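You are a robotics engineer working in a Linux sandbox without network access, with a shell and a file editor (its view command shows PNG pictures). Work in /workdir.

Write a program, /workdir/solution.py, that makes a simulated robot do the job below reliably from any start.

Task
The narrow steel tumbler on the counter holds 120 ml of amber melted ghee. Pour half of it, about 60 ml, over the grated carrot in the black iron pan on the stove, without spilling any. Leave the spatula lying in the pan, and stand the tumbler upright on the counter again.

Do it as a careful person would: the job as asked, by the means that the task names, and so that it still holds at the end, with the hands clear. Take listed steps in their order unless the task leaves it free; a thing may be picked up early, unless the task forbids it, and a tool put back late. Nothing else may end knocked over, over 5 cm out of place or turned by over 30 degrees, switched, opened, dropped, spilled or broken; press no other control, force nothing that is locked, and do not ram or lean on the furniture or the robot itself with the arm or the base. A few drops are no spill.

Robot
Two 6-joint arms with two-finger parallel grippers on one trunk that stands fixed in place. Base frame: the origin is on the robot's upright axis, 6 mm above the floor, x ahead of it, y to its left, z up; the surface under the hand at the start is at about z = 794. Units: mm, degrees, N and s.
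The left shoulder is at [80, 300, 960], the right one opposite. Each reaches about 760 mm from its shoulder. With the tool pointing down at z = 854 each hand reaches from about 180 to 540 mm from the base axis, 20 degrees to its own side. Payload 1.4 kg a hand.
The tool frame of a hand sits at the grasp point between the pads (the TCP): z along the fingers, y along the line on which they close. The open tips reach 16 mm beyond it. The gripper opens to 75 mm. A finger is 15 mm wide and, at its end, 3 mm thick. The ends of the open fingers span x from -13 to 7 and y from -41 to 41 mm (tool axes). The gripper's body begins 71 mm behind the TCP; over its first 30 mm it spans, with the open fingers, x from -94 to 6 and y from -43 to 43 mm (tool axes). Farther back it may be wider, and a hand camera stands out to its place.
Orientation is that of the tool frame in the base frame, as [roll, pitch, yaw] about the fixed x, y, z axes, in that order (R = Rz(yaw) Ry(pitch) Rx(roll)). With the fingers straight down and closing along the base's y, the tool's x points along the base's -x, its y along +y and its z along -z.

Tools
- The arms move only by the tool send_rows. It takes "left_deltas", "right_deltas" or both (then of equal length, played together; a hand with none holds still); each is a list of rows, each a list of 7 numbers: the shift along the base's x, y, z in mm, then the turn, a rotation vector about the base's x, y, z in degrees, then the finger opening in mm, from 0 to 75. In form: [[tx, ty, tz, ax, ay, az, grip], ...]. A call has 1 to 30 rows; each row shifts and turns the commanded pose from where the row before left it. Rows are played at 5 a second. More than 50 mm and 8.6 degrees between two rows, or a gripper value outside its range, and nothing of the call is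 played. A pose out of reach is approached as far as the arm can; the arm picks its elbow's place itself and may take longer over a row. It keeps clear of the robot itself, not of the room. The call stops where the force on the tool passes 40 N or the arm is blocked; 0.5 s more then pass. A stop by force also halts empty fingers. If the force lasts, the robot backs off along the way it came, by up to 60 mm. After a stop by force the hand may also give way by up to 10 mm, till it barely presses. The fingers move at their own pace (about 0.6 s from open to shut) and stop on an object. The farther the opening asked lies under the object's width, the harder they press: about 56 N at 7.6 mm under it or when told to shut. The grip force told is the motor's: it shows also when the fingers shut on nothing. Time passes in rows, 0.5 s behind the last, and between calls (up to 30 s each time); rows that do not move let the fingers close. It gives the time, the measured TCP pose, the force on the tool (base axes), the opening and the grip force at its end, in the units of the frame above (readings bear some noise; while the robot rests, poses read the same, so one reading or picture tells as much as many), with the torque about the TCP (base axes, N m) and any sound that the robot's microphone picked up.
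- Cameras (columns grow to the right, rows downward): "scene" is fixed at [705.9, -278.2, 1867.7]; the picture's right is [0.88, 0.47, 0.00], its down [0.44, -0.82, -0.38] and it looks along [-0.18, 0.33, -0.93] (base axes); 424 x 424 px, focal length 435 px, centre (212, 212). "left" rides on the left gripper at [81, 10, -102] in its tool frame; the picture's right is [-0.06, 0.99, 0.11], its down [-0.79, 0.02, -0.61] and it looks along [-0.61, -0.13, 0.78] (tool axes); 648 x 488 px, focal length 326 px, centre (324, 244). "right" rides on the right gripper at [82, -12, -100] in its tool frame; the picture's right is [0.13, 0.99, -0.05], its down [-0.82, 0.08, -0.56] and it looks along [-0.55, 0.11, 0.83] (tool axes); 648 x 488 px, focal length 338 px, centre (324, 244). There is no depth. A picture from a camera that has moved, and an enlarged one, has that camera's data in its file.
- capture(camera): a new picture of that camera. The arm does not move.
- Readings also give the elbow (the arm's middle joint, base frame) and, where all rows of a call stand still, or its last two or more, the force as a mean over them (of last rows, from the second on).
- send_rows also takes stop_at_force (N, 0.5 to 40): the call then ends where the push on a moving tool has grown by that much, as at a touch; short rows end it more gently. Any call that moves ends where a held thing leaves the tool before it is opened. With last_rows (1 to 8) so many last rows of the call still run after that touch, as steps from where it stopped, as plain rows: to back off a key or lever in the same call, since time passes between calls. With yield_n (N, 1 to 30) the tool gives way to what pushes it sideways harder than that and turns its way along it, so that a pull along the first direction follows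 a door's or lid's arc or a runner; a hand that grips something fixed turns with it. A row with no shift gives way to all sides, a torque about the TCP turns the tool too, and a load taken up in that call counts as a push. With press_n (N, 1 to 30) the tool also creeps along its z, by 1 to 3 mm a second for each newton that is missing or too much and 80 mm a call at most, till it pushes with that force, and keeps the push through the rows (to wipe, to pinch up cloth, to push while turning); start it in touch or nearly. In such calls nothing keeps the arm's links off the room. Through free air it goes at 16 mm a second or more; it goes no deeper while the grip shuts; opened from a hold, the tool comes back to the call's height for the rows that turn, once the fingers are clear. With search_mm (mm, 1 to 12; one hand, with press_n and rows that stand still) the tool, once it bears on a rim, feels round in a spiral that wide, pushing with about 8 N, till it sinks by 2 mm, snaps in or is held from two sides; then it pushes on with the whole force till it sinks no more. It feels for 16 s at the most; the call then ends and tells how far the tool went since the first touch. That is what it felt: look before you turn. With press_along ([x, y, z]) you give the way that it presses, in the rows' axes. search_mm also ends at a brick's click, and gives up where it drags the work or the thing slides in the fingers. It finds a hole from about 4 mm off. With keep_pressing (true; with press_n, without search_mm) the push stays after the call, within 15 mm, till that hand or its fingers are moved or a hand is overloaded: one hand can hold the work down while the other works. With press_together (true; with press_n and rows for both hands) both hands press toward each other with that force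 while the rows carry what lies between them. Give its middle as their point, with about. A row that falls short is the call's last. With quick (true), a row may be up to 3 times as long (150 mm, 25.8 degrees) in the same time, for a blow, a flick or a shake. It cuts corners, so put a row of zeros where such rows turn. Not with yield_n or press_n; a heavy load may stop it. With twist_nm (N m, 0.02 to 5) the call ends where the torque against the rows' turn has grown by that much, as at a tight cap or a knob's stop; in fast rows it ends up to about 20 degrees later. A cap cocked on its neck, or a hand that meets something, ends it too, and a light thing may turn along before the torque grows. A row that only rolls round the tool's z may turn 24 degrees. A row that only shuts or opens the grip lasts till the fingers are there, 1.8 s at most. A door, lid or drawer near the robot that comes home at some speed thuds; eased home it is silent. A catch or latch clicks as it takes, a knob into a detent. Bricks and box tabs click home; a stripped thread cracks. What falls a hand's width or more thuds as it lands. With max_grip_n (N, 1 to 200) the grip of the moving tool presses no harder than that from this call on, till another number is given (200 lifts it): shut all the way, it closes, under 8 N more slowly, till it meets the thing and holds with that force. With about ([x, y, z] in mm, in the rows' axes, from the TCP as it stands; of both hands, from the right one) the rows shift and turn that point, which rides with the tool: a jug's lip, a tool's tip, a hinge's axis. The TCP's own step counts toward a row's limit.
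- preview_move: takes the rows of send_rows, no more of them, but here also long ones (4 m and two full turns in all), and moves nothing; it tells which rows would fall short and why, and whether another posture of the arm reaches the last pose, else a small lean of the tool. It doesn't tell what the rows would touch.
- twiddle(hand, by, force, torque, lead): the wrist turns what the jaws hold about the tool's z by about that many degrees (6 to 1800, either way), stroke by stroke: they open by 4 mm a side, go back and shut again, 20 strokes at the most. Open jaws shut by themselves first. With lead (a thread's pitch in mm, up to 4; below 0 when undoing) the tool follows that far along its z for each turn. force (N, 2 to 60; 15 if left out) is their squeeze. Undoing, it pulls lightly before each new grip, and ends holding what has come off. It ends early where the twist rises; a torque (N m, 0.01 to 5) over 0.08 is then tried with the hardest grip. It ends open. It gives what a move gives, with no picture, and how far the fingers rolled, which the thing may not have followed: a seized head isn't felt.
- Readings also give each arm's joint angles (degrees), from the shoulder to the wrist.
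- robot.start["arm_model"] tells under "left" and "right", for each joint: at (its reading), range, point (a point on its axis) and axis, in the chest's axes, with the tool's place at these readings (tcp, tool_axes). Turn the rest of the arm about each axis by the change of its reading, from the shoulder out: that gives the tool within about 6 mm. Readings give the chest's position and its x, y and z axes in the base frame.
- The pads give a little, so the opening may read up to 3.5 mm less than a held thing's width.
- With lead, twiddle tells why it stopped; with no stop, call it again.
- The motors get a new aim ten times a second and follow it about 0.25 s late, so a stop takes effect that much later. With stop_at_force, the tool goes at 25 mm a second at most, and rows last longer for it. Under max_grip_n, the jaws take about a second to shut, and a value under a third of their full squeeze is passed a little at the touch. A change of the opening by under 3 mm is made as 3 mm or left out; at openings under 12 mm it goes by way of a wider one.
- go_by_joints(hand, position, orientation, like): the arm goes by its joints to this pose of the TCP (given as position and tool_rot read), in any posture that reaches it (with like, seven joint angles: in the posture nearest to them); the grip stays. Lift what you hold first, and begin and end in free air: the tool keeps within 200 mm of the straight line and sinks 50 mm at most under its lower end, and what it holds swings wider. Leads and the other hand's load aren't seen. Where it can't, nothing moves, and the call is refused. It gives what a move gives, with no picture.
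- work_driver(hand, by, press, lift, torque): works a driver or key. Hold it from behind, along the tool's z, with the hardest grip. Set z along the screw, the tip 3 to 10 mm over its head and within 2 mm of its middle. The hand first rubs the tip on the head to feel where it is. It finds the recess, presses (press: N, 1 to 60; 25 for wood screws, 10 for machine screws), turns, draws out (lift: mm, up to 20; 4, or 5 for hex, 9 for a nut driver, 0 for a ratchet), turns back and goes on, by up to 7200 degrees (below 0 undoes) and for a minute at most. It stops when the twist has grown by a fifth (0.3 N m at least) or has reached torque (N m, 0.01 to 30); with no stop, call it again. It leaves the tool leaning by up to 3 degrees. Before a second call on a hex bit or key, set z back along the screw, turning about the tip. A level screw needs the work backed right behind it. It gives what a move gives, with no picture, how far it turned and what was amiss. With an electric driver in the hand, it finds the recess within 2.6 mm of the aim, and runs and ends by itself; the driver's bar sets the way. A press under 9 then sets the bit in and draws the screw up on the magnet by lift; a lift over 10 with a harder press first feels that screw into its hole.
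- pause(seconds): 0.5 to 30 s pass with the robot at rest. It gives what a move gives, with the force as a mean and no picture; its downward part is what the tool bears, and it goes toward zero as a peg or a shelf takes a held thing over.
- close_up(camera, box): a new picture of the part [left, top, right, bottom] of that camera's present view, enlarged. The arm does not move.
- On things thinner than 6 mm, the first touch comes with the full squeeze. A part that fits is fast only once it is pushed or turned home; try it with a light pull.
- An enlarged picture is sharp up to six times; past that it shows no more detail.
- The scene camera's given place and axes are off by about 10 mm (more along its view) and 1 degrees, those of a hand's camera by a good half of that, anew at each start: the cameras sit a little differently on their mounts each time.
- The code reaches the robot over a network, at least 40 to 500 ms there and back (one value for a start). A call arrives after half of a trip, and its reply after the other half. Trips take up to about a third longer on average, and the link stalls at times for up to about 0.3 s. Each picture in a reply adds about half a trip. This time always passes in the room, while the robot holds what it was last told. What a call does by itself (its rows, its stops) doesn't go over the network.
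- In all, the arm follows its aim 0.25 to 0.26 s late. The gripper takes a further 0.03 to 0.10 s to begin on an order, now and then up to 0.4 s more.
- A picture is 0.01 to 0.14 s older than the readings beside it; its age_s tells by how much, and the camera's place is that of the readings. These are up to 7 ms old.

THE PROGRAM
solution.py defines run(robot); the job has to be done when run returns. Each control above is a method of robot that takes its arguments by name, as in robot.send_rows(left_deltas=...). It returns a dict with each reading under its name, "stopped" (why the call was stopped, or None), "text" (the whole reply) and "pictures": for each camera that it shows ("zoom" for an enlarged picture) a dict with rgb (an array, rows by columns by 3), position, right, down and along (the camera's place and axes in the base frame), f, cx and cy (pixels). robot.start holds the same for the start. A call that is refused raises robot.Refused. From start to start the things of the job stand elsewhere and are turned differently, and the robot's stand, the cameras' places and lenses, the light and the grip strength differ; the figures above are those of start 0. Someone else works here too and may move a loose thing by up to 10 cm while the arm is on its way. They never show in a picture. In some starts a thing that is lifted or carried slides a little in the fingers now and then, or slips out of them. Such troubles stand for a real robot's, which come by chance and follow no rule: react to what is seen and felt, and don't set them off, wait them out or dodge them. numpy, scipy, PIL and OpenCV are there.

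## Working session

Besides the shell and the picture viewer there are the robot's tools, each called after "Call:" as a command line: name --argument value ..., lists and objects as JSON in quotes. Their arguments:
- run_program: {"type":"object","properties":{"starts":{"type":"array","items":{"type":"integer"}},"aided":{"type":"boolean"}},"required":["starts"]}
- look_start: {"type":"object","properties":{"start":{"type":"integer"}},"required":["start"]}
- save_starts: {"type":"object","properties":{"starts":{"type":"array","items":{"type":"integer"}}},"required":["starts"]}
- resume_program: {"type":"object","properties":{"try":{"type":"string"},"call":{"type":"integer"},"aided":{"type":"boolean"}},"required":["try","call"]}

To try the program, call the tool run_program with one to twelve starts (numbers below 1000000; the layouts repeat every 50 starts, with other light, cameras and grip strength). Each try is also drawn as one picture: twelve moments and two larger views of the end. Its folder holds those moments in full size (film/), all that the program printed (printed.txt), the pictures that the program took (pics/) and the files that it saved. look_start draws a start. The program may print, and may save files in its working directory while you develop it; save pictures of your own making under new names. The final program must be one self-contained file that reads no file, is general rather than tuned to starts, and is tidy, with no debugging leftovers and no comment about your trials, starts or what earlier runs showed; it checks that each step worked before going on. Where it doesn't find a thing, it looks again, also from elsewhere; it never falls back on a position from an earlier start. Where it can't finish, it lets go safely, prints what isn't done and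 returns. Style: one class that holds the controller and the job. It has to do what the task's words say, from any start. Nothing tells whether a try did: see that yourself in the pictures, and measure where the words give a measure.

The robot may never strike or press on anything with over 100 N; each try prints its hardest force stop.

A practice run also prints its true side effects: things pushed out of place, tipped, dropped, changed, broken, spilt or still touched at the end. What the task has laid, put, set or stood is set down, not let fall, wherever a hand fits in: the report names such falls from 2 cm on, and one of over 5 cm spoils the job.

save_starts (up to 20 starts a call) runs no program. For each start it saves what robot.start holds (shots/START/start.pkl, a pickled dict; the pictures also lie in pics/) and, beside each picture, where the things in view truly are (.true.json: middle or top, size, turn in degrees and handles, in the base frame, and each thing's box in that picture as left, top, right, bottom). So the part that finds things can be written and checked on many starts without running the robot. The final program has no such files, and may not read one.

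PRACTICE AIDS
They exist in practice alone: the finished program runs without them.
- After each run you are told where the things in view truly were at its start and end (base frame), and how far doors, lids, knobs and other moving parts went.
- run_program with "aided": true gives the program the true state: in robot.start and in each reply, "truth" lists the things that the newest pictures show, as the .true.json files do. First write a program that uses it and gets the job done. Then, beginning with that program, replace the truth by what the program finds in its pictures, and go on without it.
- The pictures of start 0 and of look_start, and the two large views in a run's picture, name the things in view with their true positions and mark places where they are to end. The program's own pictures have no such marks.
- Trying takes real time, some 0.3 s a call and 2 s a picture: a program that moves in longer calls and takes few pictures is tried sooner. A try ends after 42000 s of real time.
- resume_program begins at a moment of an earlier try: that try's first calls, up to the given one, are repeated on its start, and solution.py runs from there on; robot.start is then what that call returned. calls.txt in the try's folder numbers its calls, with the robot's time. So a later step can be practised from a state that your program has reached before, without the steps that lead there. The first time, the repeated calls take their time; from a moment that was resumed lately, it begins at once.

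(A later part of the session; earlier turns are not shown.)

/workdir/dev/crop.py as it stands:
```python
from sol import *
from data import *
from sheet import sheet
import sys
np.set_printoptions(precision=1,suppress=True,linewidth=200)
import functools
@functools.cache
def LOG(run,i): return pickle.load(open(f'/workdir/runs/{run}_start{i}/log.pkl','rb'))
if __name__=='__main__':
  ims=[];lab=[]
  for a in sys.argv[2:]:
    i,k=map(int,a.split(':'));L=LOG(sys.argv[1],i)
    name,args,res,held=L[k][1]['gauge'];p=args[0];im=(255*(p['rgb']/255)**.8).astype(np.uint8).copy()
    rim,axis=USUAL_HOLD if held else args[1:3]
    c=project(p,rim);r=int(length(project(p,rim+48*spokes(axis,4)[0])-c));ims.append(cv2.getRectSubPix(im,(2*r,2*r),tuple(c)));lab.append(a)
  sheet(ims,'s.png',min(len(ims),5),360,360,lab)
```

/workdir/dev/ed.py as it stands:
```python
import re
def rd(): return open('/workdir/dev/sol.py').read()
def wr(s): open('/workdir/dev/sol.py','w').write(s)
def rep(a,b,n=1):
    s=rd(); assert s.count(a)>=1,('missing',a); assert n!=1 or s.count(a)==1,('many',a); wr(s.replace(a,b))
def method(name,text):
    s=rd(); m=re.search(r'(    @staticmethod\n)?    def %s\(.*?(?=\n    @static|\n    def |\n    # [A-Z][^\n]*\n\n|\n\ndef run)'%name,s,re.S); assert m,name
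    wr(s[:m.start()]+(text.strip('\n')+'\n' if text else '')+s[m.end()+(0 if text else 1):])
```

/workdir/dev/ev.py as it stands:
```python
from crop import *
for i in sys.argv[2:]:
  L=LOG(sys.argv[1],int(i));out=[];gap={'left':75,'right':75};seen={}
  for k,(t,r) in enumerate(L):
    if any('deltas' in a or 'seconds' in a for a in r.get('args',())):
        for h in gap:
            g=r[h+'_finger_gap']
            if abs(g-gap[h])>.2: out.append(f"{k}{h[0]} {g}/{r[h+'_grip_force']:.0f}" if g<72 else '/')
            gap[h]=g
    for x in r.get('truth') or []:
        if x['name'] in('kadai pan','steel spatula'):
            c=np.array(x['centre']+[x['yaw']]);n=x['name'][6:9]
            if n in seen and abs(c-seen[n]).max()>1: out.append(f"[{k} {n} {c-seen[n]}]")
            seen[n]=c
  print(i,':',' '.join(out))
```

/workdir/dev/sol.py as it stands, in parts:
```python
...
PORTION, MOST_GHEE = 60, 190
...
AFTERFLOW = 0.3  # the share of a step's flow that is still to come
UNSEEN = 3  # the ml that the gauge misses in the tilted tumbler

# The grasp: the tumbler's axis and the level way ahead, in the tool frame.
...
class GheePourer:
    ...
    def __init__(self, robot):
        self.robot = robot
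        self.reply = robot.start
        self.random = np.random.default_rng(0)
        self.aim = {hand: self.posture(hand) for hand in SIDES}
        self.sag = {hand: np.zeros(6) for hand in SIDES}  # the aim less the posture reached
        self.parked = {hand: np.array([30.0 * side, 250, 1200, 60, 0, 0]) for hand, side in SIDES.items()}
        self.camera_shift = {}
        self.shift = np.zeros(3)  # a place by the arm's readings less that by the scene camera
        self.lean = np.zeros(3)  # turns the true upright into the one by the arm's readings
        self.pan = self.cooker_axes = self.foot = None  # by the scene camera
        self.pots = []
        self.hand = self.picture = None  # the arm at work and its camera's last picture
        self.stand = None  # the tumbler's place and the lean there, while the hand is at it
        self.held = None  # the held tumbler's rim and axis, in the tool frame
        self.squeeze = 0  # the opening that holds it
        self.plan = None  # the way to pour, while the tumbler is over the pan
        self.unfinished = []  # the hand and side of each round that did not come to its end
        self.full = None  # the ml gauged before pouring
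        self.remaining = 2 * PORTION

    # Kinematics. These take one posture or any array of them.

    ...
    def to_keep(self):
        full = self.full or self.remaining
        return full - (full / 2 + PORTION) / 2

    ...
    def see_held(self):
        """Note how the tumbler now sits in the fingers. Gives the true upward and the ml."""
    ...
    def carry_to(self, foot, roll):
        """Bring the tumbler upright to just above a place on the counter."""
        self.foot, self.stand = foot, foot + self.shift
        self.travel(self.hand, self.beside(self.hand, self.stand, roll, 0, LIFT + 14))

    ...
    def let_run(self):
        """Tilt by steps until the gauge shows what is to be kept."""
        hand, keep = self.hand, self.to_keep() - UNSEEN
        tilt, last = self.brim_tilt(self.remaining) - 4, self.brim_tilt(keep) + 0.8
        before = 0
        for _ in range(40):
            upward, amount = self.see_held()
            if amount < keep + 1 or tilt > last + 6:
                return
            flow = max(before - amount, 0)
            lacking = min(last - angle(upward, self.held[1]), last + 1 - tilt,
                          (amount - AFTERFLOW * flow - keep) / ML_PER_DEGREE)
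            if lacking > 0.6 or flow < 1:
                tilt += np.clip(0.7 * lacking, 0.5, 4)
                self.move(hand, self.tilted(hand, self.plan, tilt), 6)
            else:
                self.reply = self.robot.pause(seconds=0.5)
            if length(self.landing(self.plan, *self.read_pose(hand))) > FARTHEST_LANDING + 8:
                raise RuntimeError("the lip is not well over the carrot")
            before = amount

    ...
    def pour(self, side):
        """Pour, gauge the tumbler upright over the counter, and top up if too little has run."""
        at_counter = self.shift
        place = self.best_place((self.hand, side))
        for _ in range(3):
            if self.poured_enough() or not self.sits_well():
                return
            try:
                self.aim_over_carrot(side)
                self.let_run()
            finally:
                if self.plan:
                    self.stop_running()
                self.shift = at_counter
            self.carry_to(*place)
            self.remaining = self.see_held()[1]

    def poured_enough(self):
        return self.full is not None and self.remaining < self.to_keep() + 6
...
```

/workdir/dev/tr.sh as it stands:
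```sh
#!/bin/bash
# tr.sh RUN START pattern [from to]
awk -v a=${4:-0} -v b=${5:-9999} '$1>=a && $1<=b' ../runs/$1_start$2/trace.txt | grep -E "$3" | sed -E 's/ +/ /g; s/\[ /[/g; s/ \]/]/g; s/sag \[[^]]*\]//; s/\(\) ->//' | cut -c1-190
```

Call:
run_program --starts '[119,109,115,123,130,133,134,162]' --aided true

```text
start 119: the program ran to its end; ended at 150 s after 117 calls; force stops 0; side effects: none; picture: runs/016_start119/film.png
truly, at the start (base frame, mm): steel tumbler middle [376.0, -177.0, 854.0], turned 104.0 degrees; kadai pan middle [753.0, -25.0, 1001.0], turned -95.0 degrees; teaspoon middle [518.0, -324.0, 812.0], turned -69.0 degrees; left burner knob middle [595.0, 404.0, 860.0], turned to 0.0 degrees (shut 0.0, open 180.0); steel sugar bowl middle [557.0, -477.0, 823.0], turned -80.0 degrees; steel cashew bowl middle [500.0, -572.0, 823.0], turned -95.0 degrees; right burner knob middle [557.0, -21.0, 860.0], turned to 0.0 degrees (shut 0.0, open 180.0); ghee canister lid middle [688.0, -480.0, 875.0], turned -96.0 degrees; steel spatula middle [591.0, -82.0, 1025.0], turned 6.0 degrees; ghee canister middle [688.0, -480.0, 843.0], turned -96.0 degrees; steel milk pot middle [738.0, -335.0, 856.0], turned -132.0 degrees; steel raisin bowl middle [471.0, -665.0, 823.0], turned -95.0 degrees; gas stove middle [757.0, 184.0, 853.0], turned -95.0 degrees; cardamom canister lid middle [663.0, -592.0, 855.0], turned -95.0 degrees; cardamom canister middle [663.0, -592.0, 833.0], turned -95.0 degrees; drip ring middle [790.0, 386.0, 898.0], turned -95.0 degrees
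truly, at the end (base frame, mm): steel tumbler middle [379.0, -174.0, 854.0], turned 99.0 degrees; kadai pan middle [753.0, -25.0, 1001.0], turned -95.0 degrees; steel raisin bowl middle [471.0, -665.0, 823.0], turned -95.0 degrees; dish cloth middle [444.0, 729.0, 806.0], its own corners [[304.0, 901.0, 806.0], [274.0, 600.0, 807.0], [576.0, 565.0, 806.0], [605.0, 866.0, 808.0]], 100% lying open; steel cashew bowl middle [500.0, -572.0, 823.0], turned -95.0 degrees; steel sugar bowl middle [557.0, -477.0, 823.0], turned -80.0 degrees
truly, parts that move: left burner knob turns from 0 (shut) to 180 (open) degrees: 0 at the start, 0 to 0 on the way, 0 at the end; right burner knob turns from 0 (shut) to 180 (open) degrees: 0 at the start, 0 to 0 on the way, 0 at the end
Done: about 56 of 120 ml are poured, and the tumbler stands.

start 109: the program ran to its end; ended at 107 s after 79 calls; force stops 0; side effects: none; picture: runs/016_start109/film.png
truly, at the start (base frame, mm): steel tumbler middle [288.0, -93.0, 852.0], turned 95.0 degrees; kadai pan middle [739.0, 62.0, 999.0], turned -90.0 degrees; teaspoon middle [289.0, -382.0, 810.0], turned -1.0 degrees; steel milk pot middle [467.0, -273.0, 855.0], turned -121.0 degrees; steel sugar bowl middle [376.0, -483.0, 821.0], turned -90.0 degrees; left burner knob middle [544.0, 475.0, 858.0], turned to 0.0 degrees (shut 0.0, open 180.0); right burner knob middle [543.0, 49.0, 858.0], turned to 0.0 degrees (shut 0.0, open 180.0); steel cashew bowl middle [351.0, -588.0, 821.0], turned -90.0 degrees; ghee canister lid middle [546.0, -493.0, 873.0], turned -90.0 degrees; ghee canister middle [546.0, -493.0, 841.0], turned -90.0 degrees; gas stove middle [725.0, 270.0, 851.0], turned -90.0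 degrees; cardamom canister lid middle [516.0, -593.0, 853.0], turned -90.0 degrees; cardamom canister middle [516.0, -593.0, 831.0], turned -90.0 degrees; drip ring middle [739.0, 475.0, 896.0], turned -90.0 degrees; pan support middle [739.0, 475.0, 909.0], turned -90.0 degrees; burner head middle [739.0, 475.0, 910.0], turned -90.0 degrees
truly, at the end (base frame, mm): steel tumbler middle [292.0, -79.0, 852.0], turned 94.0 degrees; kadai pan middle [739.0, 62.0, 999.0], turned -90.0 degrees; steel sugar bowl middle [376.0, -483.0, 821.0], turned -90.0 degrees; teaspoon middle [289.0, -382.0, 810.0], turned -1.0 degrees; steel cashew bowl middle [351.0, -588.0, 821.0], turned -90.0 degrees; left burner knob middle [544.0, 475.0, 858.0], turned to 0.0 degrees (shut 0.0, open 180.0); ghee canister lid middle [546.0, -493.0, 873.0], turned -90.0 degrees; steel milk pot middle [467.0, -273.0, 855.0], turned -121.0 degrees; cardamom canister lid middle [516.0, -593.0, 853.0], turned -90.0 degrees; ghee canister middle [546.0, -493.0, 841.0], turned -90.0 degrees; steel raisin bowl middle [330.0, -683.0, 821.0], turned -90.0 degrees; cardamom canister middle [516.0, -593.0, 831.0], turned -90.0 degrees; steel serving bowl middle [480.0, -743.0, 836.0], turned -90.0 degrees; dish cloth middle [364.0, 786.0, 804.0], its own corners [[209.0, 945.0, 804.0], [207.0, 642.0, 805.0], [511.0, 634.0, 804.0], [513.0, 936.0, 806.0]], 100% lying open; burner head middle [739.0, 475.0, 910.0], turned -90.0 degrees; pan support middle [739.0, 475.0, 909.0], turned -90.0 degrees
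truly, parts that move: left burner knob turns from 0 (shut) to 180 (open) degrees: 0 at the start, 0 to 0 on the way, 0 at the end; right burner knob turns from 0 (shut) to 180 (open) degrees: 0 at the start, 0 to 0 on the way, 0 at the end
Done: about 63 of 118 ml are poured, and the tumbler stands.

start 115: the program ran to its end; ended at 153 s after 83 calls; force stops 0; side effects: none; picture: runs/016_start115/film.png
truly, at the start (base frame, mm): steel tumbler middle [442.0, -39.0, 852.0], turned 131.0 degrees; kadai pan middle [724.0, 135.0, 999.0], turned -88.0 degrees; steel sugar bowl middle [520.0, -287.0, 821.0], turned -106.0 degrees; steel cashew bowl middle [537.0, -414.0, 821.0], turned -88.0 degrees; teaspoon middle [528.0, -158.0, 810.0], turned 20.0 degrees; right burner knob middle [528.0, 116.0, 858.0], turned to 0.0 degrees (shut 0.0, open 180.0); steel raisin bowl middle [520.0, -509.0, 821.0], turned -88.0 degrees; left burner knob middle [515.0, 542.0, 858.0], turned to 0.0 degrees (shut 0.0, open 180.0); gas stove middle [703.0, 343.0, 851.0], turned -88.0 degrees; cardamom canister lid middle [702.0, -414.0, 853.0], turned -88.0 degrees; cardamom canister middle [702.0, -414.0, 831.0], turned -88.0 degrees; steel milk pot middle [699.0, -163.0, 854.0], turned -65.0 degrees; steel spatula middle [570.0, 59.0, 1023.0], turned 13.0 degrees; drip ring middle [724.0, 122.0, 896.0], turned -88.0 degrees; pan support middle [724.0, 122.0, 911.0], turned -88.0 degrees; burner head middle [724.0, 122.0, 909.0], turned -88.0 degrees
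truly, at the end (base frame, mm): steel tumbler middle [420.0, -83.0, 852.0], turned 108.0 degrees; kadai pan middle [724.0, 136.0, 999.0], turned -88.0 degrees; left burner knob middle [515.0, 542.0, 858.0], turned to 0.0 degrees (shut 0.0, open 180.0); steel raisin bowl middle [520.0, -509.0, 821.0], turned -88.0 degrees; steel cashew bowl middle [537.0, -414.0, 821.0], turned -88.0 degrees; steel sugar bowl middle [520.0, -287.0, 821.0], turned -106.0 degrees; cardamom canister lid middle [702.0, -414.0, 853.0], turned -88.0 degrees; burner head middle [711.0, 548.0, 909.0], turned -88.0 degrees; right burner knob middle [528.0, 116.0, 858.0], turned to 0.0 degrees (shut 0.0, open 180.0); pan support middle [711.0, 548.0, 909.0], turned -88.0 degrees; steel serving bowl middle [672.0, -565.0, 836.0], turned -88.0 degrees; teaspoon middle [528.0, -158.0, 810.0], turned 20.0 degrees; drip ring middle [711.0, 548.0, 896.0], turned -88.0 degrees; gas stove middle [703.0, 343.0, 851.0], turned -88.0 degrees; cardamom canister middle [702.0, -414.0, 831.0], turned -88.0 degrees
truly, parts that move: right burner knob turns from 0 (shut) to 180 (open) degrees: 0 at the start, 0 to 0 on the way, 0 at the end; left burner knob turns from 0 (shut) to 180 (open) degrees: 0 at the start, 0 to 0 on the way, 0 at the end
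Done: about 60 of 119 ml are poured, and the tumbler stands.

start 123: the program ran to its end; ended at 117 s after 82 calls; force stops 0; side effects: none; picture: runs/016_start123/film.png
truly, at the start (base frame, mm): steel tumbler middle [414.0, 237.0, 859.0], turned -132.0 degrees; kadai pan middle [781.0, 300.0, 1006.0], turned -84.0 degrees; steel cashew bowl middle [634.0, -283.0, 828.0], turned -84.0 degrees; steel raisin bowl middle [623.0, -380.0, 828.0], turned -84.0 degrees; steel sugar bowl middle [594.0, -158.0, 828.0], turned -40.0 degrees; right burner knob middle [588.0, 268.0, 865.0], turned to 0.0 degrees (shut 0.0, open 180.0); teaspoon middle [615.0, -40.0, 817.0], turned -28.0 degrees; steel spatula middle [633.0, 214.0, 1030.0], turned 16.0 degrees; steel serving bowl middle [778.0, -425.0, 843.0], turned -84.0 degrees; cardamom canister lid middle [798.0, -272.0, 860.0], turned -84.0 degrees; cardamom canister middle [798.0, -272.0, 837.0], turned -84.0 degrees; ghee canister lid middle [819.0, -170.0, 880.0], turned -84.0 degrees; ghee canister middle [819.0, -170.0, 847.0], turned -84.0 degrees
truly, at the end (base frame, mm): steel tumbler middle [419.0, 239.0, 859.0], turned -127.0 degrees; kadai pan middle [782.0, 300.0, 1006.0], turned -85.0 degrees; right burner knob middle [588.0, 268.0, 865.0], turned to 0.0 degrees (shut 0.0, open 180.0); steel raisin bowl middle [623.0, -380.0, 828.0], turned -84.0 degrees; steel spatula middle [633.0, 215.0, 1030.0], turned 16.0 degrees; steel cashew bowl middle [634.0, -283.0, 828.0], turned -84.0 degrees
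truly, parts that move: right burner knob turns from 0 (shut) to 180 (open) degrees: 0 at the start, 0 to 0 on the way, 0 at the end
Done: about 60 of 119 ml are poured, and the tumbler stands.

start 130: the program ran to its end; ended at 131 s after 82 calls; force stops 0; side effects: none; picture: runs/016_start130/film.png
truly, at the start (base frame, mm): steel tumbler middle [471.0, -111.0, 840.0], turned 127.0 degrees; kadai pan middle [762.0, 92.0, 987.0], turned -90.0 degrees; teaspoon middle [497.0, -334.0, 798.0], turned -50.0 degrees; steel sugar bowl middle [505.0, -453.0, 809.0], turned -90.0 degrees; left burner knob middle [566.0, 505.0, 846.0], turned to 0.0 degrees (shut 0.0, open 180.0); steel milk pot middle [670.0, -308.0, 842.0], turned -101.0 degrees; steel cashew bowl middle [480.0, -558.0, 809.0], turned -90.0 degrees; right burner knob middle [566.0, 79.0, 846.0], turned to 0.0 degrees (shut 0.0, open 180.0); ghee canister lid middle [675.0, -463.0, 861.0], turned -90.0 degrees; ghee canister middle [675.0, -463.0, 828.0], turned -90.0 degrees; gas stove middle [748.0, 300.0, 839.0], turned -90.0 degrees; cardamom canister lid middle [645.0, -563.0, 841.0], turned -90.0 degrees; steel raisin bowl middle [460.0, -653.0, 809.0], turned -90.0 degrees; cardamom canister middle [645.0, -563.0, 818.0], turned -90.0 degrees; steel spatula middle [606.0, 20.0, 1011.0], turned 11.0 degrees; drip ring middle [762.0, 505.0, 884.0], turned -90.0 degrees
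truly, at the end (base frame, mm): steel tumbler middle [445.0, -115.0, 840.0], turned 106.0 degrees; kadai pan middle [762.0, 93.0, 987.0], turned -90.0 degrees; steel sugar bowl middle [505.0, -453.0, 809.0], turned -90.0 degrees; steel cashew bowl middle [480.0, -558.0, 809.0], turned -90.0 degrees; left burner knob middle [566.0, 505.0, 846.0], turned to 0.0 degrees (shut 0.0, open 180.0); teaspoon middle [497.0, -334.0, 798.0], turned -50.0 degrees; steel raisin bowl middle [460.0, -653.0, 809.0], turned -90.0 degrees; cardamom canister lid middle [645.0, -563.0, 841.0], turned -90.0 degrees; ghee canister lid middle [675.0, -463.0, 861.0], turned -90.0 degrees; cardamom canister middle [645.0, -563.0, 818.0], turned -90.0 degrees; ghee canister middle [675.0, -463.0, 828.0], turned -90.0 degrees; steel milk pot middle [670.0, -308.0, 842.0], turned -101.0 degrees
truly, parts that move: left burner knob turns from 0 (shut) to 180 (open) degrees: 0 at the start, 0 to 0 on the way, 0 at the end; right burner knob turns from 0 (shut) to 180 (open) degrees: 0 at the start, 0 to 0 on the way, 0 at the end
Done: about 62 of 119 ml are poured, and the tumbler stands.

start 133: the program ran to its end; ended at 155 s after 82 calls; force stops 0; side effects: none; picture: runs/016_start133/film.png
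truly, at the start (base frame, mm): steel tumbler middle [290.0, -45.0, 856.0], turned 165.0 degrees; kadai pan middle [762.0, 190.0, 1003.0], turned -84.0 degrees; teaspoon middle [418.0, -290.0, 814.0], turned -14.0 degrees; steel sugar bowl middle [460.0, -391.0, 825.0], turned -84.0 degrees; steel milk pot middle [553.0, -216.0, 859.0], turned -49.0 degrees; steel cashew bowl middle [446.0, -499.0, 825.0], turned -84.0 degrees; right burner knob middle [569.0, 156.0, 862.0], turned to 0.0 degrees (shut 0.0, open 180.0); ghee canister lid middle [620.0, -359.0, 877.0], turned -31.0 degrees; ghee canister middle [620.0, -359.0, 845.0], turned -31.0 degrees; cardamom canister lid middle [611.0, -486.0, 857.0], turned -84.0 degrees; cardamom canister middle [611.0, -486.0, 835.0], turned -84.0 degrees; steel raisin bowl middle [437.0, -595.0, 825.0], turned -84.0 degrees; left burner knob middle [523.0, 579.0, 862.0], turned to 0.0 degrees (shut 0.0, open 180.0); gas stove middle [726.0, 396.0, 855.0], turned -84.0 degrees; steel spatula middle [615.0, 102.0, 1027.0], turned 17.0 degrees; pan support middle [764.0, 177.0, 915.0], turned -84.0 degrees
truly, at the end (base frame, mm): steel tumbler middle [334.0, -41.0, 856.0], turned -171.0 degrees; kadai pan middle [763.0, 191.0, 1003.0], turned -84.0 degrees; steel cashew bowl middle [446.0, -499.0, 825.0], turned -84.0 degrees; steel sugar bowl middle [460.0, -391.0, 825.0], turned -84.0 degrees; steel raisin bowl middle [437.0, -595.0, 825.0], turned -84.0 degrees; teaspoon middle [418.0, -290.0, 814.0], turned -14.0 degrees; left burner knob middle [523.0, 579.0, 862.0], turned to 0.0 degrees (shut 0.0, open 180.0); cardamom canister lid middle [611.0, -486.0, 857.0], turned -84.0 degrees; ghee canister lid middle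 [620.0, -359.0, 877.0], turned -31.0 degrees; cardamom canister middle [611.0, -486.0, 835.0], turned -84.0 degrees; ghee canister middle [620.0, -359.0, 845.0], turned -31.0 degrees; steel milk pot middle [553.0, -216.0, 859.0], turned -49.0 degrees; steel serving bowl middle [592.0, -639.0, 840.0], turned -84.0 degrees; right burner knob middle [569.0, 156.0, 862.0], turned to 0.0 degrees (shut 0.0, open 180.0); gas stove middle [726.0, 396.0, 855.0], turned -84.0 degrees; burner head middle [718.0, 600.0, 914.0], turned -84.0 degrees
truly, parts that move: right burner knob turns from 0 (shut) to 180 (open) degrees: 0 at the start, 0 to 0 on the way, 0 at the end; left burner knob turns from 0 (shut) to 180 (open) degrees: 0 at the start, 0 to 0 on the way, 0 at the end
Done: about 60 of 118 ml are poured, and the tumbler stands.

start 134: the program ran to its end; ended at 128 s after 97 calls; force stops 0; side effects: none; picture: runs/016_start134/film.png
truly, at the start (base frame, mm): steel tumbler middle [355.0, 2.0, 851.0], turned 85.0 degrees; kadai pan middle [740.0, 121.0, 998.0], turned -87.0 degrees; teaspoon middle [467.0, -280.0, 809.0], turned -59.0 degrees; steel sugar bowl middle [566.0, -402.0, 820.0], turned -140.0 degrees; steel milk pot middle [598.0, -240.0, 853.0], turned -61.0 degrees; right burner knob middle [546.0, 97.0, 857.0], turned to 0.0 degrees (shut 0.0, open 180.0); left burner knob middle [522.0, 522.0, 857.0], turned to 0.0 degrees (shut 0.0, open 180.0); steel cashew bowl middle [491.0, -544.0, 820.0], turned -87.0 degrees; ghee canister lid middle [681.0, -438.0, 872.0], turned -87.0 degrees; gas stove middle [715.0, 328.0, 850.0], turned -87.0 degrees; ghee canister middle [681.0, -438.0, 840.0], turned -87.0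 degrees; cardamom canister lid middle [656.0, -540.0, 852.0], turned -87.0 degrees; steel spatula middle [588.0, 41.0, 1022.0], turned 14.0 degrees; steel raisin bowl middle [477.0, -640.0, 820.0], turned -87.0 degrees; cardamom canister middle [656.0, -540.0, 830.0], turned -87.0 degrees; drip ring middle [741.0, 108.0, 895.0], turned -87.0 degrees
truly, at the end (base frame, mm): steel tumbler middle [361.0, -5.0, 851.0], turned 83.0 degrees; kadai pan middle [741.0, 121.0, 998.0], turned -87.0 degrees; left burner knob middle [522.0, 522.0, 857.0], turned to 0.0 degrees (shut 0.0, open 180.0); steel cashew bowl middle [491.0, -544.0, 820.0], turned -87.0 degrees; teaspoon middle [467.0, -280.0, 809.0], turned -59.0 degrees; steel raisin bowl middle [477.0, -640.0, 820.0], turned -87.0 degrees; steel sugar bowl middle [566.0, -402.0, 820.0], turned -140.0 degrees; cardamom canister lid middle [656.0, -540.0, 852.0], turned -87.0 degrees; steel milk pot middle [598.0, -240.0, 853.0], turned -61.0 degrees; ghee canister lid middle [681.0, -438.0, 872.0], turned -87.0 degrees; cardamom canister middle [656.0, -540.0, 830.0], turned -87.0 degrees; ghee canister middle [681.0, -438.0, 840.0], turned -87.0 degrees; burner head middle [717.0, 533.0, 909.0], turned -87.0 degrees; pan support middle [717.0, 533.0, 908.0], turned -87.0 degrees; drip ring middle [717.0, 533.0, 895.0], turned -87.0 degrees
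truly, parts that move: right burner knob turns from 0 (shut) to 180 (open) degrees: 0 at the start, 0 to 0 on the way, 0 at the end; left burner knob turns from 0 (shut) to 180 (open) degrees: 0 at the start, 0 to 0 on the way, 0 at the end
Done: about 60 of 119 ml are poured, and the tumbler stands.

start 162: the program ran to its end; ended at 376 s after 265 calls; force stops 0; side effects: none; picture: runs/016_start162/film.png
truly, at the start (base frame, mm): steel tumbler middle [389.0, -14.0, 848.0], turned 3.0 degrees; kadai pan middle [715.0, 74.0, 995.0], turned -90.0 degrees; steel sugar bowl middle [499.0, -348.0, 817.0], turned -70.0 degrees; teaspoon middle [506.0, -183.0, 806.0], turned -11.0 degrees; steel cashew bowl middle [512.0, -455.0, 817.0], turned -90.0 degrees; left burner knob middle [519.0, 486.0, 854.0], turned to 0.0 degrees (shut 0.0, open 180.0); right burner knob middle [519.0, 60.0, 854.0], turned to 0.0 degrees (shut 0.0, open 180.0); steel raisin bowl middle [492.0, -550.0, 817.0], turned -90.0 degrees; gas stove middle [701.0, 282.0, 847.0], turned -90.0 degrees; cardamom canister lid middle [677.0, -460.0, 849.0], turned -90.0 degrees; cardamom canister middle [677.0, -460.0, 826.0], turned -90.0 degrees; steel milk pot middle [718.0, -193.0, 850.0], turned -68.0 degrees; ghee canister lid middle [754.0, -369.0, 869.0], turned -42.0 degrees; ghee canister middle [754.0, -369.0, 836.0], turned -42.0 degrees; drip ring middle [715.0, 486.0, 892.0], turned -90.0 degrees; pan support middle [715.0, 486.0, 905.0], turned -90.0 degrees
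truly, at the end (base frame, mm): steel tumbler middle [417.0, 125.0, 848.0], turned 37.0 degrees; kadai pan middle [717.0, 75.0, 995.0], turned -91.0 degrees; left burner knob middle [519.0, 486.0, 854.0], turned to 0.0 degrees (shut 0.0, open 180.0); steel cashew bowl middle [512.0, -455.0, 817.0], turned -90.0 degrees; steel raisin bowl middle [492.0, -550.0, 817.0], turned -90.0 degrees; steel sugar bowl middle [499.0, -348.0, 817.0], turned -70.0 degrees; cardamom canister lid middle [677.0, -460.0, 849.0], turned -90.0 degrees; teaspoon middle [506.0, -183.0, 806.0], turned -11.0 degrees; burner head middle [715.0, 486.0, 905.0], turned -90.0 degrees; pan support middle [715.0, 486.0, 905.0], turned -90.0 degrees; cardamom canister middle [677.0, -460.0, 826.0], turned -90.0 degrees; drip ring middle [715.0, 486.0, 892.0], turned -90.0 degrees; steel serving bowl middle [642.0, -610.0, 831.0], turned -90.0 degrees
truly, parts that move: left burner knob turns from 0 (shut) to 180 (open) degrees: 0 at the start, 0 to 0 on the way, 0 at the end; right burner knob turns from 0 (shut) to 180 (open) degrees: 0 at the start, 0 to 0 on the way, 0 at the end
Done: about 56 of 119 ml are poured, and the tumbler stands.
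```

```bash
cd /workdir/dev; python sm.py 016 119 109 115 123 130 133 134 162; python ev.py 016 162; ./tr.sh 016 162 'survey|best_place' | cut -c1-150
```

```text
119 : 7:NONE 12:NONE 17:NONE H37<-7,1,36|1,0>120 H40<-8,0,37|0,-2>120 (right 111 sh -10,9,1) 123@27/26 P[-6,-2,-1] m82 121@33/35 P[-7,-2,-0] m79 121@39/42 P[-6,-1,-1] m76 120@46/47 121@48/51 120@52/55 111@57/58 92@62/62 76@64/65 68@65/66 63@65/66 61@65/66 61@65/66 60@65/66 59@65/66 57@66/67 land -95,5 <-8,-0,37> H87<-8,-0,37|0,-2>64 105:NONE 108:NONE 111:NONE 113:NONE rooms [(26, 54), (27, 58), (28, 51)] 

109 : H21<-4,-0,38|0,-1>118 H24<-4,-0,38|0,-1>118 (left -115 sh 7,-3,7) 121@27/26 P[17,-6,7] m136 121@34/36 P[11,-4,12] m136 121@40/43 P[11,-4,12] m136 120@47/50 120@51/53 112@55/58 92@61/61 80@64/65 67@66/67 59@68/69 53@68/69 land -53,24 <-5,-0,37> H60<-5,0,44|-1,0>55 rooms [(27, 47), (28, 39), (29, 37)] 

115 : H25<-6,-0,34|1,2>119 H29<-6,1,34|1,2>119 (left 115 sh -4,-13,6) 121@27/26 P[-0,-11,10] m149 118@34/36 P[2,-10,11] m148 116@41/43 P[5,-8,12] m147 118@47/49 116@50/53 107@55/57 95@60/62 73@64/66 62@66/68 53@66/68 land -50,27 <-5,1,34> H64<-6,0,34|1,2>59 rooms [(21, 45), (29, 43), (34, 47)] 

123 : H25<-3,0,36|1,1>119 H28<-4,-0,35|1,1>119 (left 87 sh -7,-19,15) 122@28/29 P[4,6,34] m147 120@33/36 P[4,7,37] m147 121@40/43 P[7,7,35] m146 120@47/50 118@53/55 100@55/59 88@62/63 72@64/66 60@66/68 54@66/68 land -51,27 <5,-2,14> H63<7,-0,42|3,-0>59 rooms [(20, 45), (26, 41), (27, 76)] 

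130 : H23<-7,-0,35|1,-0>119 H27<-5,-2,34|1,0>120 (left 115 sh -13,-19,12) 123@26/26 P[-25,-24,34] m138 119@34/36 P[-25,-22,37] m134 117@40/42 P[-24,-18,40] m133 117@47/49 116@51/53 115@55/57 100@61/61 78@64/65 67@66/67 58@67/68 50@66/68 land -52,34 <-7,0,36> H64<-7,-0,35|1,-0>57 rooms [(26, 45), (29, 43), (30, 47)] 

133 : H25<-6,-1,37|1,-0>118 H29<-6,-0,37|1,-0>119 (left -115 sh -7,-1,-14) 128@30/30 P[6,5,-26] m143 124@32/36 P[3,5,-23] m141 124@39/42 P[4,5,-23] m141 122@45/49 122@50/53 116@54/57 90@60/62 75@64/65 62@66/68 56@66/68 land -52,23 <-4,-1,26> H63<-5,-0,30|9,-0>58 rooms [(20, 44), (31, 42), (31, 46)] 

134 : H23<-5,0,37|0,-0>119 H27<-5,-0,36|0,-0>119 (left -115 sh 8,-10,6) 120@27/26 P[14,-17,-8] m136 122@32/35 P[10,-15,-5] m140 122@39/41 P[10,-15,-5] m140 122@45/48 122@48/51 120@53/56 112@57/59 93@62/63 78@64/66 67@66/67 62@66/67 61@65/67 75@62/67 58@65/67 69@63/67 61@60/62 61@60/62 58@66/67 57@66/67 land -53,23 <-5,0,43> H79<-6,1,52|-5,1>59 rooms [(28, 41), (32, 43), (32, 45)] 

162 : H23<-7,0,36|1,1>119 H27<-6,0,36|1,1>119 (left 115 sh 15,-19,-7) 123@26/25 P[15,-27,-8] m143 119@32/35 P[14,-26,-7] m143 118@40/42 P[19,-24,-5] m140 116@47/48 115@50/51 107@53/55 101@58/59 79@61/63 72@64/66 54@62/67 land -50,37 <-8,2,39> H62<-7,1,38|-0,2>67 65@36/36 P[22,-21,-3] m151 62@47/47 P[23,-18,-1] m151 64@52/54 P[24,-21,-3] m151 64@58/59 63@59/61 63@60/61 58@61/63 61@62/63 64@62/63 60@63/64 59@63/64 61@64/65 54@62/66 land -49,28 <-7,2,38> H103<-7,1,42|-3,1>67 65@37/37 P[22,-21,-2] m150 61@47/46 P[24,-17,-0] m147 64@52/53 P[23,-18,-0] m148 63@58/59 63@59/60 62@61/61 62@61/62 62@62/63 61@62/64 60@64/65 60@64/66 58@64/66 land -55,29 <-8,1,53> H141<-8,0,56|-12,-0>66 H175<-8,-1,37|1,-2>67 H179<-9,-0,36|1,-2>67 (left 87 sh 14,-18,-7) 67@37/37 P[20,-23,-2] m149 60@46/45 P[22,-22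,-2] m149 63@53/54 P[22,-22,-2] m149 63@58/59 51@59/61 land -58,28 <-8,-1,40> H204<-8,0,40|0,0>66 65@37/37 P[20,-22,-1] m149 61@46/46 P[22,-20,-0] m149 63@53/54 P[22,-19,1] m149 63@58/59 63@59/60 62@60/61 63@61/62 61@63/64 59@63/64 59@63/64 62@63/64 60@64/65 64@65/67 54@66/67 land -48,27 <-8,1,46> H247<-10,1,50|-6,1>63 rooms [(11, 26), (17, 13), (20, 77)] 

162 : 21l 63.0/26 28l 62.6/25 29l 62.2/22 60l 61.7/19 100l 60.8/8 101l 60.5/26 109l 59.8/25 115l 58.9/21 137l 58.4/18 / 173l 61.4/27 185l 61.0/24 210l 60.0/20 243l 59.4/10 /
7 t7 survey pan [702. 73.7 1027.8] foot [380.9 2.9 813.6] pots (([706. -170. 918.6] 88) ([488. -310. 895.6] 48))
27 t32 best_place((left 1)) -> ([402.1 142.7 813.6] 87) 
159 t222 survey pan [702.3 75.4 1027.8] foot [404.8 141.6 812.9] pots ()
179 t246 best_place((left 1)) -> ([404.8 141.6 812.9] 103) 
265 t376 survey pan [702.9 76.2 1027.8] foot [408.8 141. 812.5] pots ()
```

```bash
cd /workdir/dev; cp sol.py sol_v6.py; cat > e44.py <<'E'
from ed import *
rep('''UNSEEN = 3  # the ml that the gauge misses in the tilted tumbler
''','')
rep('''        self.remaining = 2 * PORTION
''','''        self.remaining = 2 * PORTION
        self.unseen = 3  # the ml that the gauge misses in the tilted tumbler
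''')
rep("self.to_keep() - UNSEEN","self.to_keep() - self.unseen")
rep('''            if amount < keep + 1 or tilt > last + 6:
''','''            if max(amount, before - 6) < keep + 1 or tilt > last + 6:  # a sudden fall is gauged twice
''')
rep('''            self.carry_to(*place)
            self.remaining = self.see_held()[1]
''','''            self.carry_to(*place)
            self.remaining = self.see_held()[1]
            self.unseen += min(0.6 * (self.remaining - self.to_keep()), 4)
''')
E
python e44.py; awk 'length>110' sol.py; cat sol.py wrap.py > ../solution.py; sed -n '/def let_run/,$p' sol.py
```

```text
    def let_run(self):
        """Tilt by steps until the gauge shows what is to be kept."""
        hand, keep = self.hand, self.to_keep() - self.unseen
        tilt, last = self.brim_tilt(self.remaining) - 4, self.brim_tilt(keep) + 0.8
        before = 0
        for _ in range(40):
            upward, amount = self.see_held()
            if max(amount, before - 6) < keep + 1 or tilt > last + 6:  # a sudden fall is gauged twice
                return
            flow = max(before - amount, 0)
            lacking = min(last - angle(upward, self.held[1]), last + 1 - tilt,
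                          (amount - AFTERFLOW * flow - keep) / ML_PER_DEGREE)
            if lacking > 0.6 or flow < 1:
                tilt += np.clip(0.7 * lacking, 0.5, 4)
                self.move(hand, self.tilted(hand, self.plan, tilt), 6)
            else:
                self.reply = self.robot.pause(seconds=0.5)
            if length(self.landing(self.plan, *self.read_pose(hand))) > FARTHEST_LANDING + 8:
                raise RuntimeError("the lip is not well over the carrot")
            before = amount

    def stop_running(self):
        """Tilt back over the carrot and let the last drop fall there."""
        plan, self.plan = (*self.plan[:3], self.plan[3] + 8 * UP), None
        onset = self.brim_tilt(self.remaining)
        for tilt in (onset + 3, onset - 4):
            self.move(self.hand, self.tilted(self.hand, plan, tilt), 12)
        self.reply = self.robot.pause(seconds=2)
        self.move(self.hand, self.tilted(self.hand, plan, onset - 14))

    def pour(self, side):
        """Pour, gauge the tumbler upright over the counter, and top up if too little has run."""
        at_counter = self.shift
        place = self.best_place((self.hand, side))
        for _ in range(3):
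            if self.poured_enough() or not self.sits_well():
                return
            try:
                self.aim_over_carrot(side)
                self.let_run()
            finally:
                if self.plan:
                    self.stop_running()
                self.shift = at_counter
            self.carry_to(*place)
            self.remaining = self.see_held()[1]
            self.unseen += min(0.6 * (self.remaining - self.to_keep()), 4)

    def poured_enough(self):
        return self.full is not None and self.remaining < self.to_keep() + 6

    def set_down(self):
        """Lower the tumbler until the counter bears it, let go and see that it stands."""
        hand, roll = self.hand, self.posture(self.hand)[5]
        self.move(hand, self.beside(hand, self.stand, roll, 0, LIFT), settle=1)
        lags = []
        for above in range(LIFT - 4, -33, -4):
            self.drive(hand, self.beside(hand, self.stand, roll, 0, above) + self.sag[hand], 4)
            lags.append(self.read_pose(hand)[0][2] - above)
            if lags[-1] - min(lags) > 9:
                break
        else:
            raise RuntimeError("the counter is not felt under the tumbler")
        self.let_go()
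        self.see_standing(20)

    def let_go(self):
        self.held = None
        self.play(self.hand, np.zeros((4, 6)))
        self.sag[self.hand] = self.aim[self.hand] - self.posture(self.hand)

    def withdraw(self):
        """Draw the open fingers back along their length and park the arm."""
        hand = self.hand
        if self.stand is not None:
            place, axes = self.read_pose(hand)
            rise = self.stand[2] + GRIP_HEIGHT + APPROACH[0][1] - place[2]
            for part in (0.4, 1) if rise > 10 else ():
                point = part * rise * (AHEAD * APPROACH[0][0] / APPROACH[0][1] - AXIS)
                self.move(hand, self.posture_for(hand, point, place, axes[2], self.posture(hand)[5]))
        self.travel(hand, self.parked[hand])
        self.hand = self.stand = None
        self.shift, self.lean = np.zeros(3), np.zeros(3)

    def choose(self):
        """The hand and side to take the tumbler with, the roll, and where to move it (None: pour)."""
        ways = list(itertools.product(SIDES, (-1, 1)))
        rooms, rolls = {}, {}
        for way in ways:
            rooms[way], rolls[way] = self.best_grasp(*way, self.foot)
        merits = {way: self.best_pour(*way)[0] - 15 * self.unfinished.count(way) for way in ways}
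        pourers = [way for way in ways if merits[way] > max(0, max(merits.values()) - 20)]
        if not pourers:
            raise RuntimeError("no arm reaches over the carrot")
        pourer = max(pourers, key=lambda way: rooms[way] + 0.2 * merits[way])
        taker = max(ways, key=lambda way: rooms[way] * 0.7 ** self.unfinished.count(way))
        if rooms[taker] < 0:
            raise RuntimeError("there is no room to take the tumbler")
        if rooms[pourer] < min(ENOUGH_ROOM, rooms[taker] - 3):
            places = [self.best_place(taker, way)[0] for way in pourers]
            there = [self.best_grasp(*way, place)[0] for way, place in zip(pourers, places)]
            if max(there) > max(rooms[pourer] + 5, 0):
                return taker, rolls[taker], places[np.argmax(there)]
        way = pourer if rooms[pourer] >= 0 else taker
        return way, rolls[way], None

    def work(self):
        """One round: pour if an arm that reaches the pan can take the tumbler, else move it there."""
        (hand, side), roll, place = self.choose()
        self.unfinished.append((hand, side))
        self.pick_up(hand, roll)
        if place is None:
            self.pour(side)
        else:
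            self.carry_to(place, self.best_grasp(hand, side, place)[1])
            self.see_held()
        self.set_down()
        self.withdraw()
        self.unfinished.pop()

    def make_safe(self):
        """After a failed step: stand the tumbler on the counter and take the hand away."""
        if self.grips():
            self.carry_to(*self.best_place((self.hand, np.sign(self.aim[self.hand][5]))))
            with contextlib.suppress(RuntimeError):
                self.remaining = self.see_held()[1]
            self.set_down()
        elif self.held is not None:
            self.let_go()
        if self.hand:
            self.withdraw()

    def run(self):
        for rounds_left in range(ROUNDS, -3, -1):
            try:
                self.make_safe()
                self.survey()
                if self.poured_enough() or rounds_left <= 0:
                    return self.report(True)
                self.work()
            except (RuntimeError, ValueError, cv2.error, self.robot.Refused) as trouble:
                print(f"Trouble: {trouble}.")
        return self.report(False)

    def report(self, stands):
        poured = self.full - self.remaining if self.full else 0
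        if stands and self.poured_enough() and self.remaining > self.to_keep() - 12:
            print(f"Done: about {poured:.0f} of {self.full:.0f} ml are poured, and the tumbler stands.")
        else:
            print(f"Not done: about {poured:.0f} ml are poured where {PORTION} ml were asked, and the "
                  f"tumbler {'stands' if stands else 'is not seen to stand'} on the counter.")


def run(robot):
    GheePourer(robot).run()
```

View /workdir/runs/016_start162/film.png

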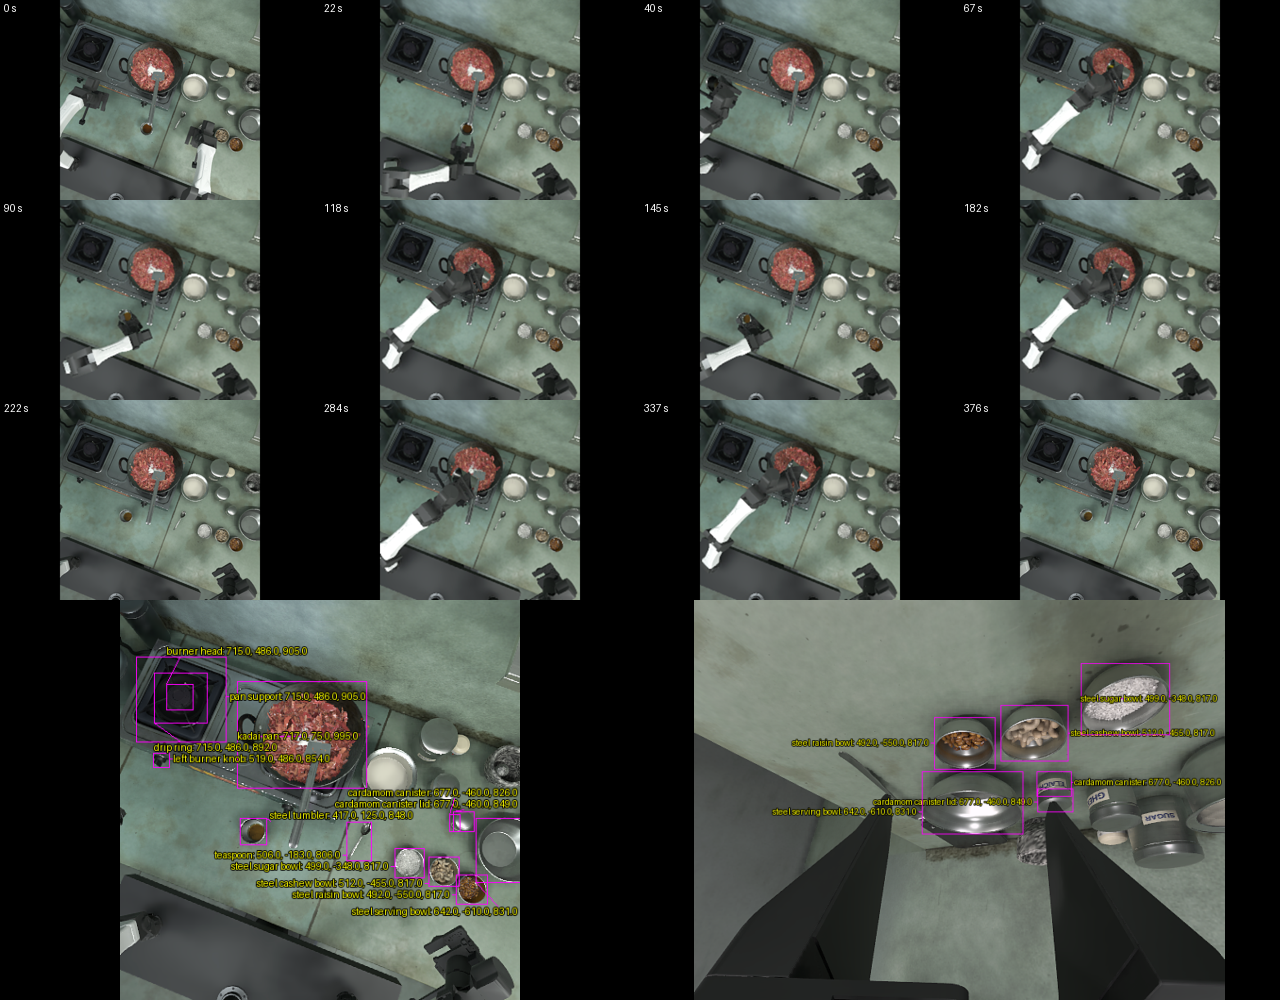

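```bash
cd /workdir/dev; python - <<'E'
from ed import *
rep('''            self.unseen += min(0.6 * (self.remaining - self.to_keep()), 4)
''','''            self.unseen = min(self.unseen + 4, 10)  # if a top-up is needed, the gauge missed more
''')
E
awk 'length>110' sol.py; cat sol.py wrap.py > ../solution.py; python -c "import ast;ast.parse(open('../solution.py').read())"; grep -n "unseen" sol.py
```

```text
174:        self.unseen = 3  # the ml that the gauge misses in the tilted tumbler
890:        hand, keep = self.hand, self.to_keep() - self.unseen
934:            self.unseen = min(self.unseen + 4, 10)  # if a top-up is needed, the gauge missed more
```

Call:
run_program --starts '[162,106,186]' --aided true

```text
start 162: the program ran to its end; ended at 115 s after 85 calls; force stops 0; side effects: none; picture: runs/017_start162/film.png
truly, at the start (base frame, mm): steel tumbler middle [389.0, -14.0, 848.0], turned 3.0 degrees; kadai pan middle [715.0, 74.0, 995.0], turned -90.0 degrees; steel sugar bowl middle [499.0, -348.0, 817.0], turned -70.0 degrees; teaspoon middle [506.0, -183.0, 806.0], turned -11.0 degrees; steel cashew bowl middle [512.0, -455.0, 817.0], turned -90.0 degrees; left burner knob middle [519.0, 486.0, 854.0], turned to 0.0 degrees (shut 0.0, open 180.0); right burner knob middle [519.0, 60.0, 854.0], turned to 0.0 degrees (shut 0.0, open 180.0); steel raisin bowl middle [492.0, -550.0, 817.0], turned -90.0 degrees; gas stove middle [701.0, 282.0, 847.0], turned -90.0 degrees; cardamom canister lid middle [677.0, -460.0, 849.0], turned -90.0 degrees; cardamom canister middle [677.0, -460.0, 826.0], turned -90.0 degrees; steel milk pot middle [718.0, -193.0, 850.0], turned -68.0 degrees; ghee canister lid middle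 [754.0, -369.0, 869.0], turned -42.0 degrees; ghee canister middle [754.0, -369.0, 836.0], turned -42.0 degrees; drip ring middle [715.0, 486.0, 892.0], turned -90.0 degrees; pan support middle [715.0, 486.0, 905.0], turned -90.0 degrees
truly, at the end (base frame, mm): steel tumbler middle [414.0, 123.0, 848.0], turned 35.0 degrees; kadai pan middle [715.0, 74.0, 995.0], turned -90.0 degrees; left burner knob middle [519.0, 486.0, 854.0], turned to 0.0 degrees (shut 0.0, open 180.0); steel cashew bowl middle [512.0, -455.0, 817.0], turned -90.0 degrees; steel raisin bowl middle [492.0, -550.0, 817.0], turned -90.0 degrees; steel sugar bowl middle [499.0, -348.0, 817.0], turned -70.0 degrees; cardamom canister lid middle [677.0, -460.0, 849.0], turned -90.0 degrees; teaspoon middle [506.0, -183.0, 806.0], turned -11.0 degrees; burner head middle [715.0, 486.0, 905.0], turned -90.0 degrees; cardamom canister middle [677.0, -460.0, 826.0], turned -90.0 degrees; pan support middle [715.0, 486.0, 905.0], turned -90.0 degrees; steel serving bowl middle [642.0, -610.0, 831.0], turned -90.0 degrees; drip ring middle [715.0, 486.0, 892.0], turned -90.0 degrees
truly, parts that move: left burner knob turns from 0 (shut) to 180 (open) degrees: 0 at the start, 0 to 0 on the way, 0 at the end; right burner knob turns from 0 (shut) to 180 (open) degrees: 0 at the start, 0 to 0 on the way, 0 at the end
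Done: about 55 of 119 ml are poured, and the tumbler stands.

start 106: the program ran to its end; ended at 147 s after 83 calls; force stops 0; side effects: none; picture: runs/017_start106/film.png
truly, at the start (base frame, mm): steel tumbler middle [409.0, -171.0, 859.0], turned 41.0 degrees; kadai pan middle [748.0, 80.0, 1005.0], turned -87.0 degrees; steel sugar bowl middle [577.0, -360.0, 827.0], turned -117.0 degrees; teaspoon middle [591.0, -232.0, 816.0], turned -69.0 degrees; left burner knob middle [531.0, 482.0, 864.0], turned to 0.0 degrees (shut 0.0, open 180.0); steel cashew bowl middle [575.0, -497.0, 827.0], turned -87.0 degrees; right burner knob middle [553.0, 57.0, 864.0], turned to 0.0 degrees (shut 0.0, open 180.0); gas stove middle [723.0, 287.0, 857.0], turned -87.0 degrees; steel milk pot middle [728.0, -243.0, 861.0], turned -48.0 degrees; steel raisin bowl middle [560.0, -593.0, 827.0], turned -87.0 degrees; drip ring middle [726.0, 492.0, 902.0], turned -87.0 degrees; pan support middle [726.0, 492.0, 916.0], turned -87.0 degrees; burner head middle [726.0, 492.0, 916.0], turned -87.0 degrees; cardamom canister lid middle [740.0, -493.0, 859.0], turned -87.0 degrees; steel spatula middle [595.0, 0.0, 1029.0], turned 14.0 degrees; cardamom canister middle [740.0, -493.0, 837.0], turned -87.0 degrees
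truly, at the end (base frame, mm): steel tumbler middle [402.0, -153.0, 859.0], turned 22.0 degrees; kadai pan middle [748.0, 81.0, 1005.0], turned -87.0 degrees; left burner knob middle [531.0, 482.0, 864.0], turned to 0.0 degrees (shut 0.0, open 180.0); steel cashew bowl middle [575.0, -497.0, 827.0], turned -87.0 degrees; steel sugar bowl middle [577.0, -360.0, 827.0], turned -117.0 degrees; steel raisin bowl middle [560.0, -593.0, 827.0], turned -87.0 degrees; teaspoon middle [591.0, -232.0, 816.0], turned -69.0 degrees; burner head middle [726.0, 492.0, 916.0], turned -87.0 degrees; pan support middle [726.0, 492.0, 916.0], turned -87.0 degrees; drip ring middle [726.0, 492.0, 902.0], turned -87.0 degrees
truly, parts that move: left burner knob turns from 0 (shut) to 180 (open) degrees: 0 at the start, 0 to 0 on the way, 0 at the end; right burner knob turns from 0 (shut) to 180 (open) degrees: 0 at the start, 0 to 0 on the way, 0 at the end
Done: about 59 of 119 ml are poured, and the tumbler stands.

start 186: the program ran to its end; ended at 124 s after 83 calls; force stops 0; side effects: none; picture: runs/017_start186/film.png
truly, at the start (base frame, mm): steel tumbler middle [374.0, 2.0, 842.0], turned -22.0 degrees; kadai pan middle [764.0, -41.0, 988.0], turned -94.0 degrees; teaspoon middle [491.0, -344.0, 799.0], turned -49.0 degrees; left burner knob middle [600.0, 385.0, 847.0], turned to 0.0 degrees (shut 0.0, open 180.0); steel sugar bowl middle [590.0, -499.0, 810.0], turned -58.0 degrees; right burner knob middle [568.0, -40.0, 847.0], turned to 0.0 degrees (shut 0.0, open 180.0); steel cashew bowl middle [520.0, -596.0, 810.0], turned -94.0 degrees; steel spatula middle [603.0, -101.0, 1012.0], turned 7.0 degrees; steel milk pot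 middle [750.0, -337.0, 844.0], turned -47.0 degrees; ghee canister lid middle [721.0, -515.0, 862.0], turned -94.0 degrees; ghee canister middle [721.0, -515.0, 830.0], turned -94.0 degrees; gas stove middle [766.0, 168.0, 840.0], turned -94.0 degrees; drip ring middle [795.0, 370.0, 885.0], turned -94.0 degrees; pan support middle [795.0, 370.0, 899.0], turned -94.0 degrees; steel raisin bowl middle [493.0, -689.0, 810.0], turned -94.0 degrees; dish cloth middle [444.0, 708.0, 793.0], its own corners [[301.0, 878.0, 793.0], [276.0, 576.0, 794.0], [578.0, 546.0, 793.0], [603.0, 847.0, 795.0]], 100% lying open
truly, at the end (base frame, mm): steel tumbler middle [456.0, 2.0, 842.0], turned -27.0 degrees; kadai pan middle [765.0, -40.0, 988.0], turned -95.0 degrees; teaspoon middle [491.0, -344.0, 799.0], turned -49.0 degrees; steel cashew bowl middle [520.0, -596.0, 810.0], turned -94.0 degrees; left burner knob middle [600.0, 385.0, 847.0], turned to 0.0 degrees (shut 0.0, open 180.0); steel sugar bowl middle [590.0, -499.0, 810.0], turned -58.0 degrees; steel raisin bowl middle [493.0, -689.0, 810.0], turned -94.0 degrees; dish cloth middle [444.0, 708.0, 793.0], its own corners [[301.0, 878.0, 793.0], [276.0, 576.0, 794.0], [578.0, 546.0, 793.0], [603.0, 847.0, 795.0]], 100% lying open; ghee canister lid middle [721.0, -515.0, 862.0], turned -94.0 degrees; cardamom canister lid middle [684.0, -613.0, 842.0], turned -94.0 degrees
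truly, parts that move: left burner knob turns from 0 (shut) to 180 (open) degrees: 0 at the start, 0 to 0 on the way, 0 at the end; right burner knob turns from 0 (shut) to 180 (open) degrees: 0 at the start, 0 to 0 on the way, 0 at the end
Done: about 61 of 119 ml are poured, and the tumbler stands.
```

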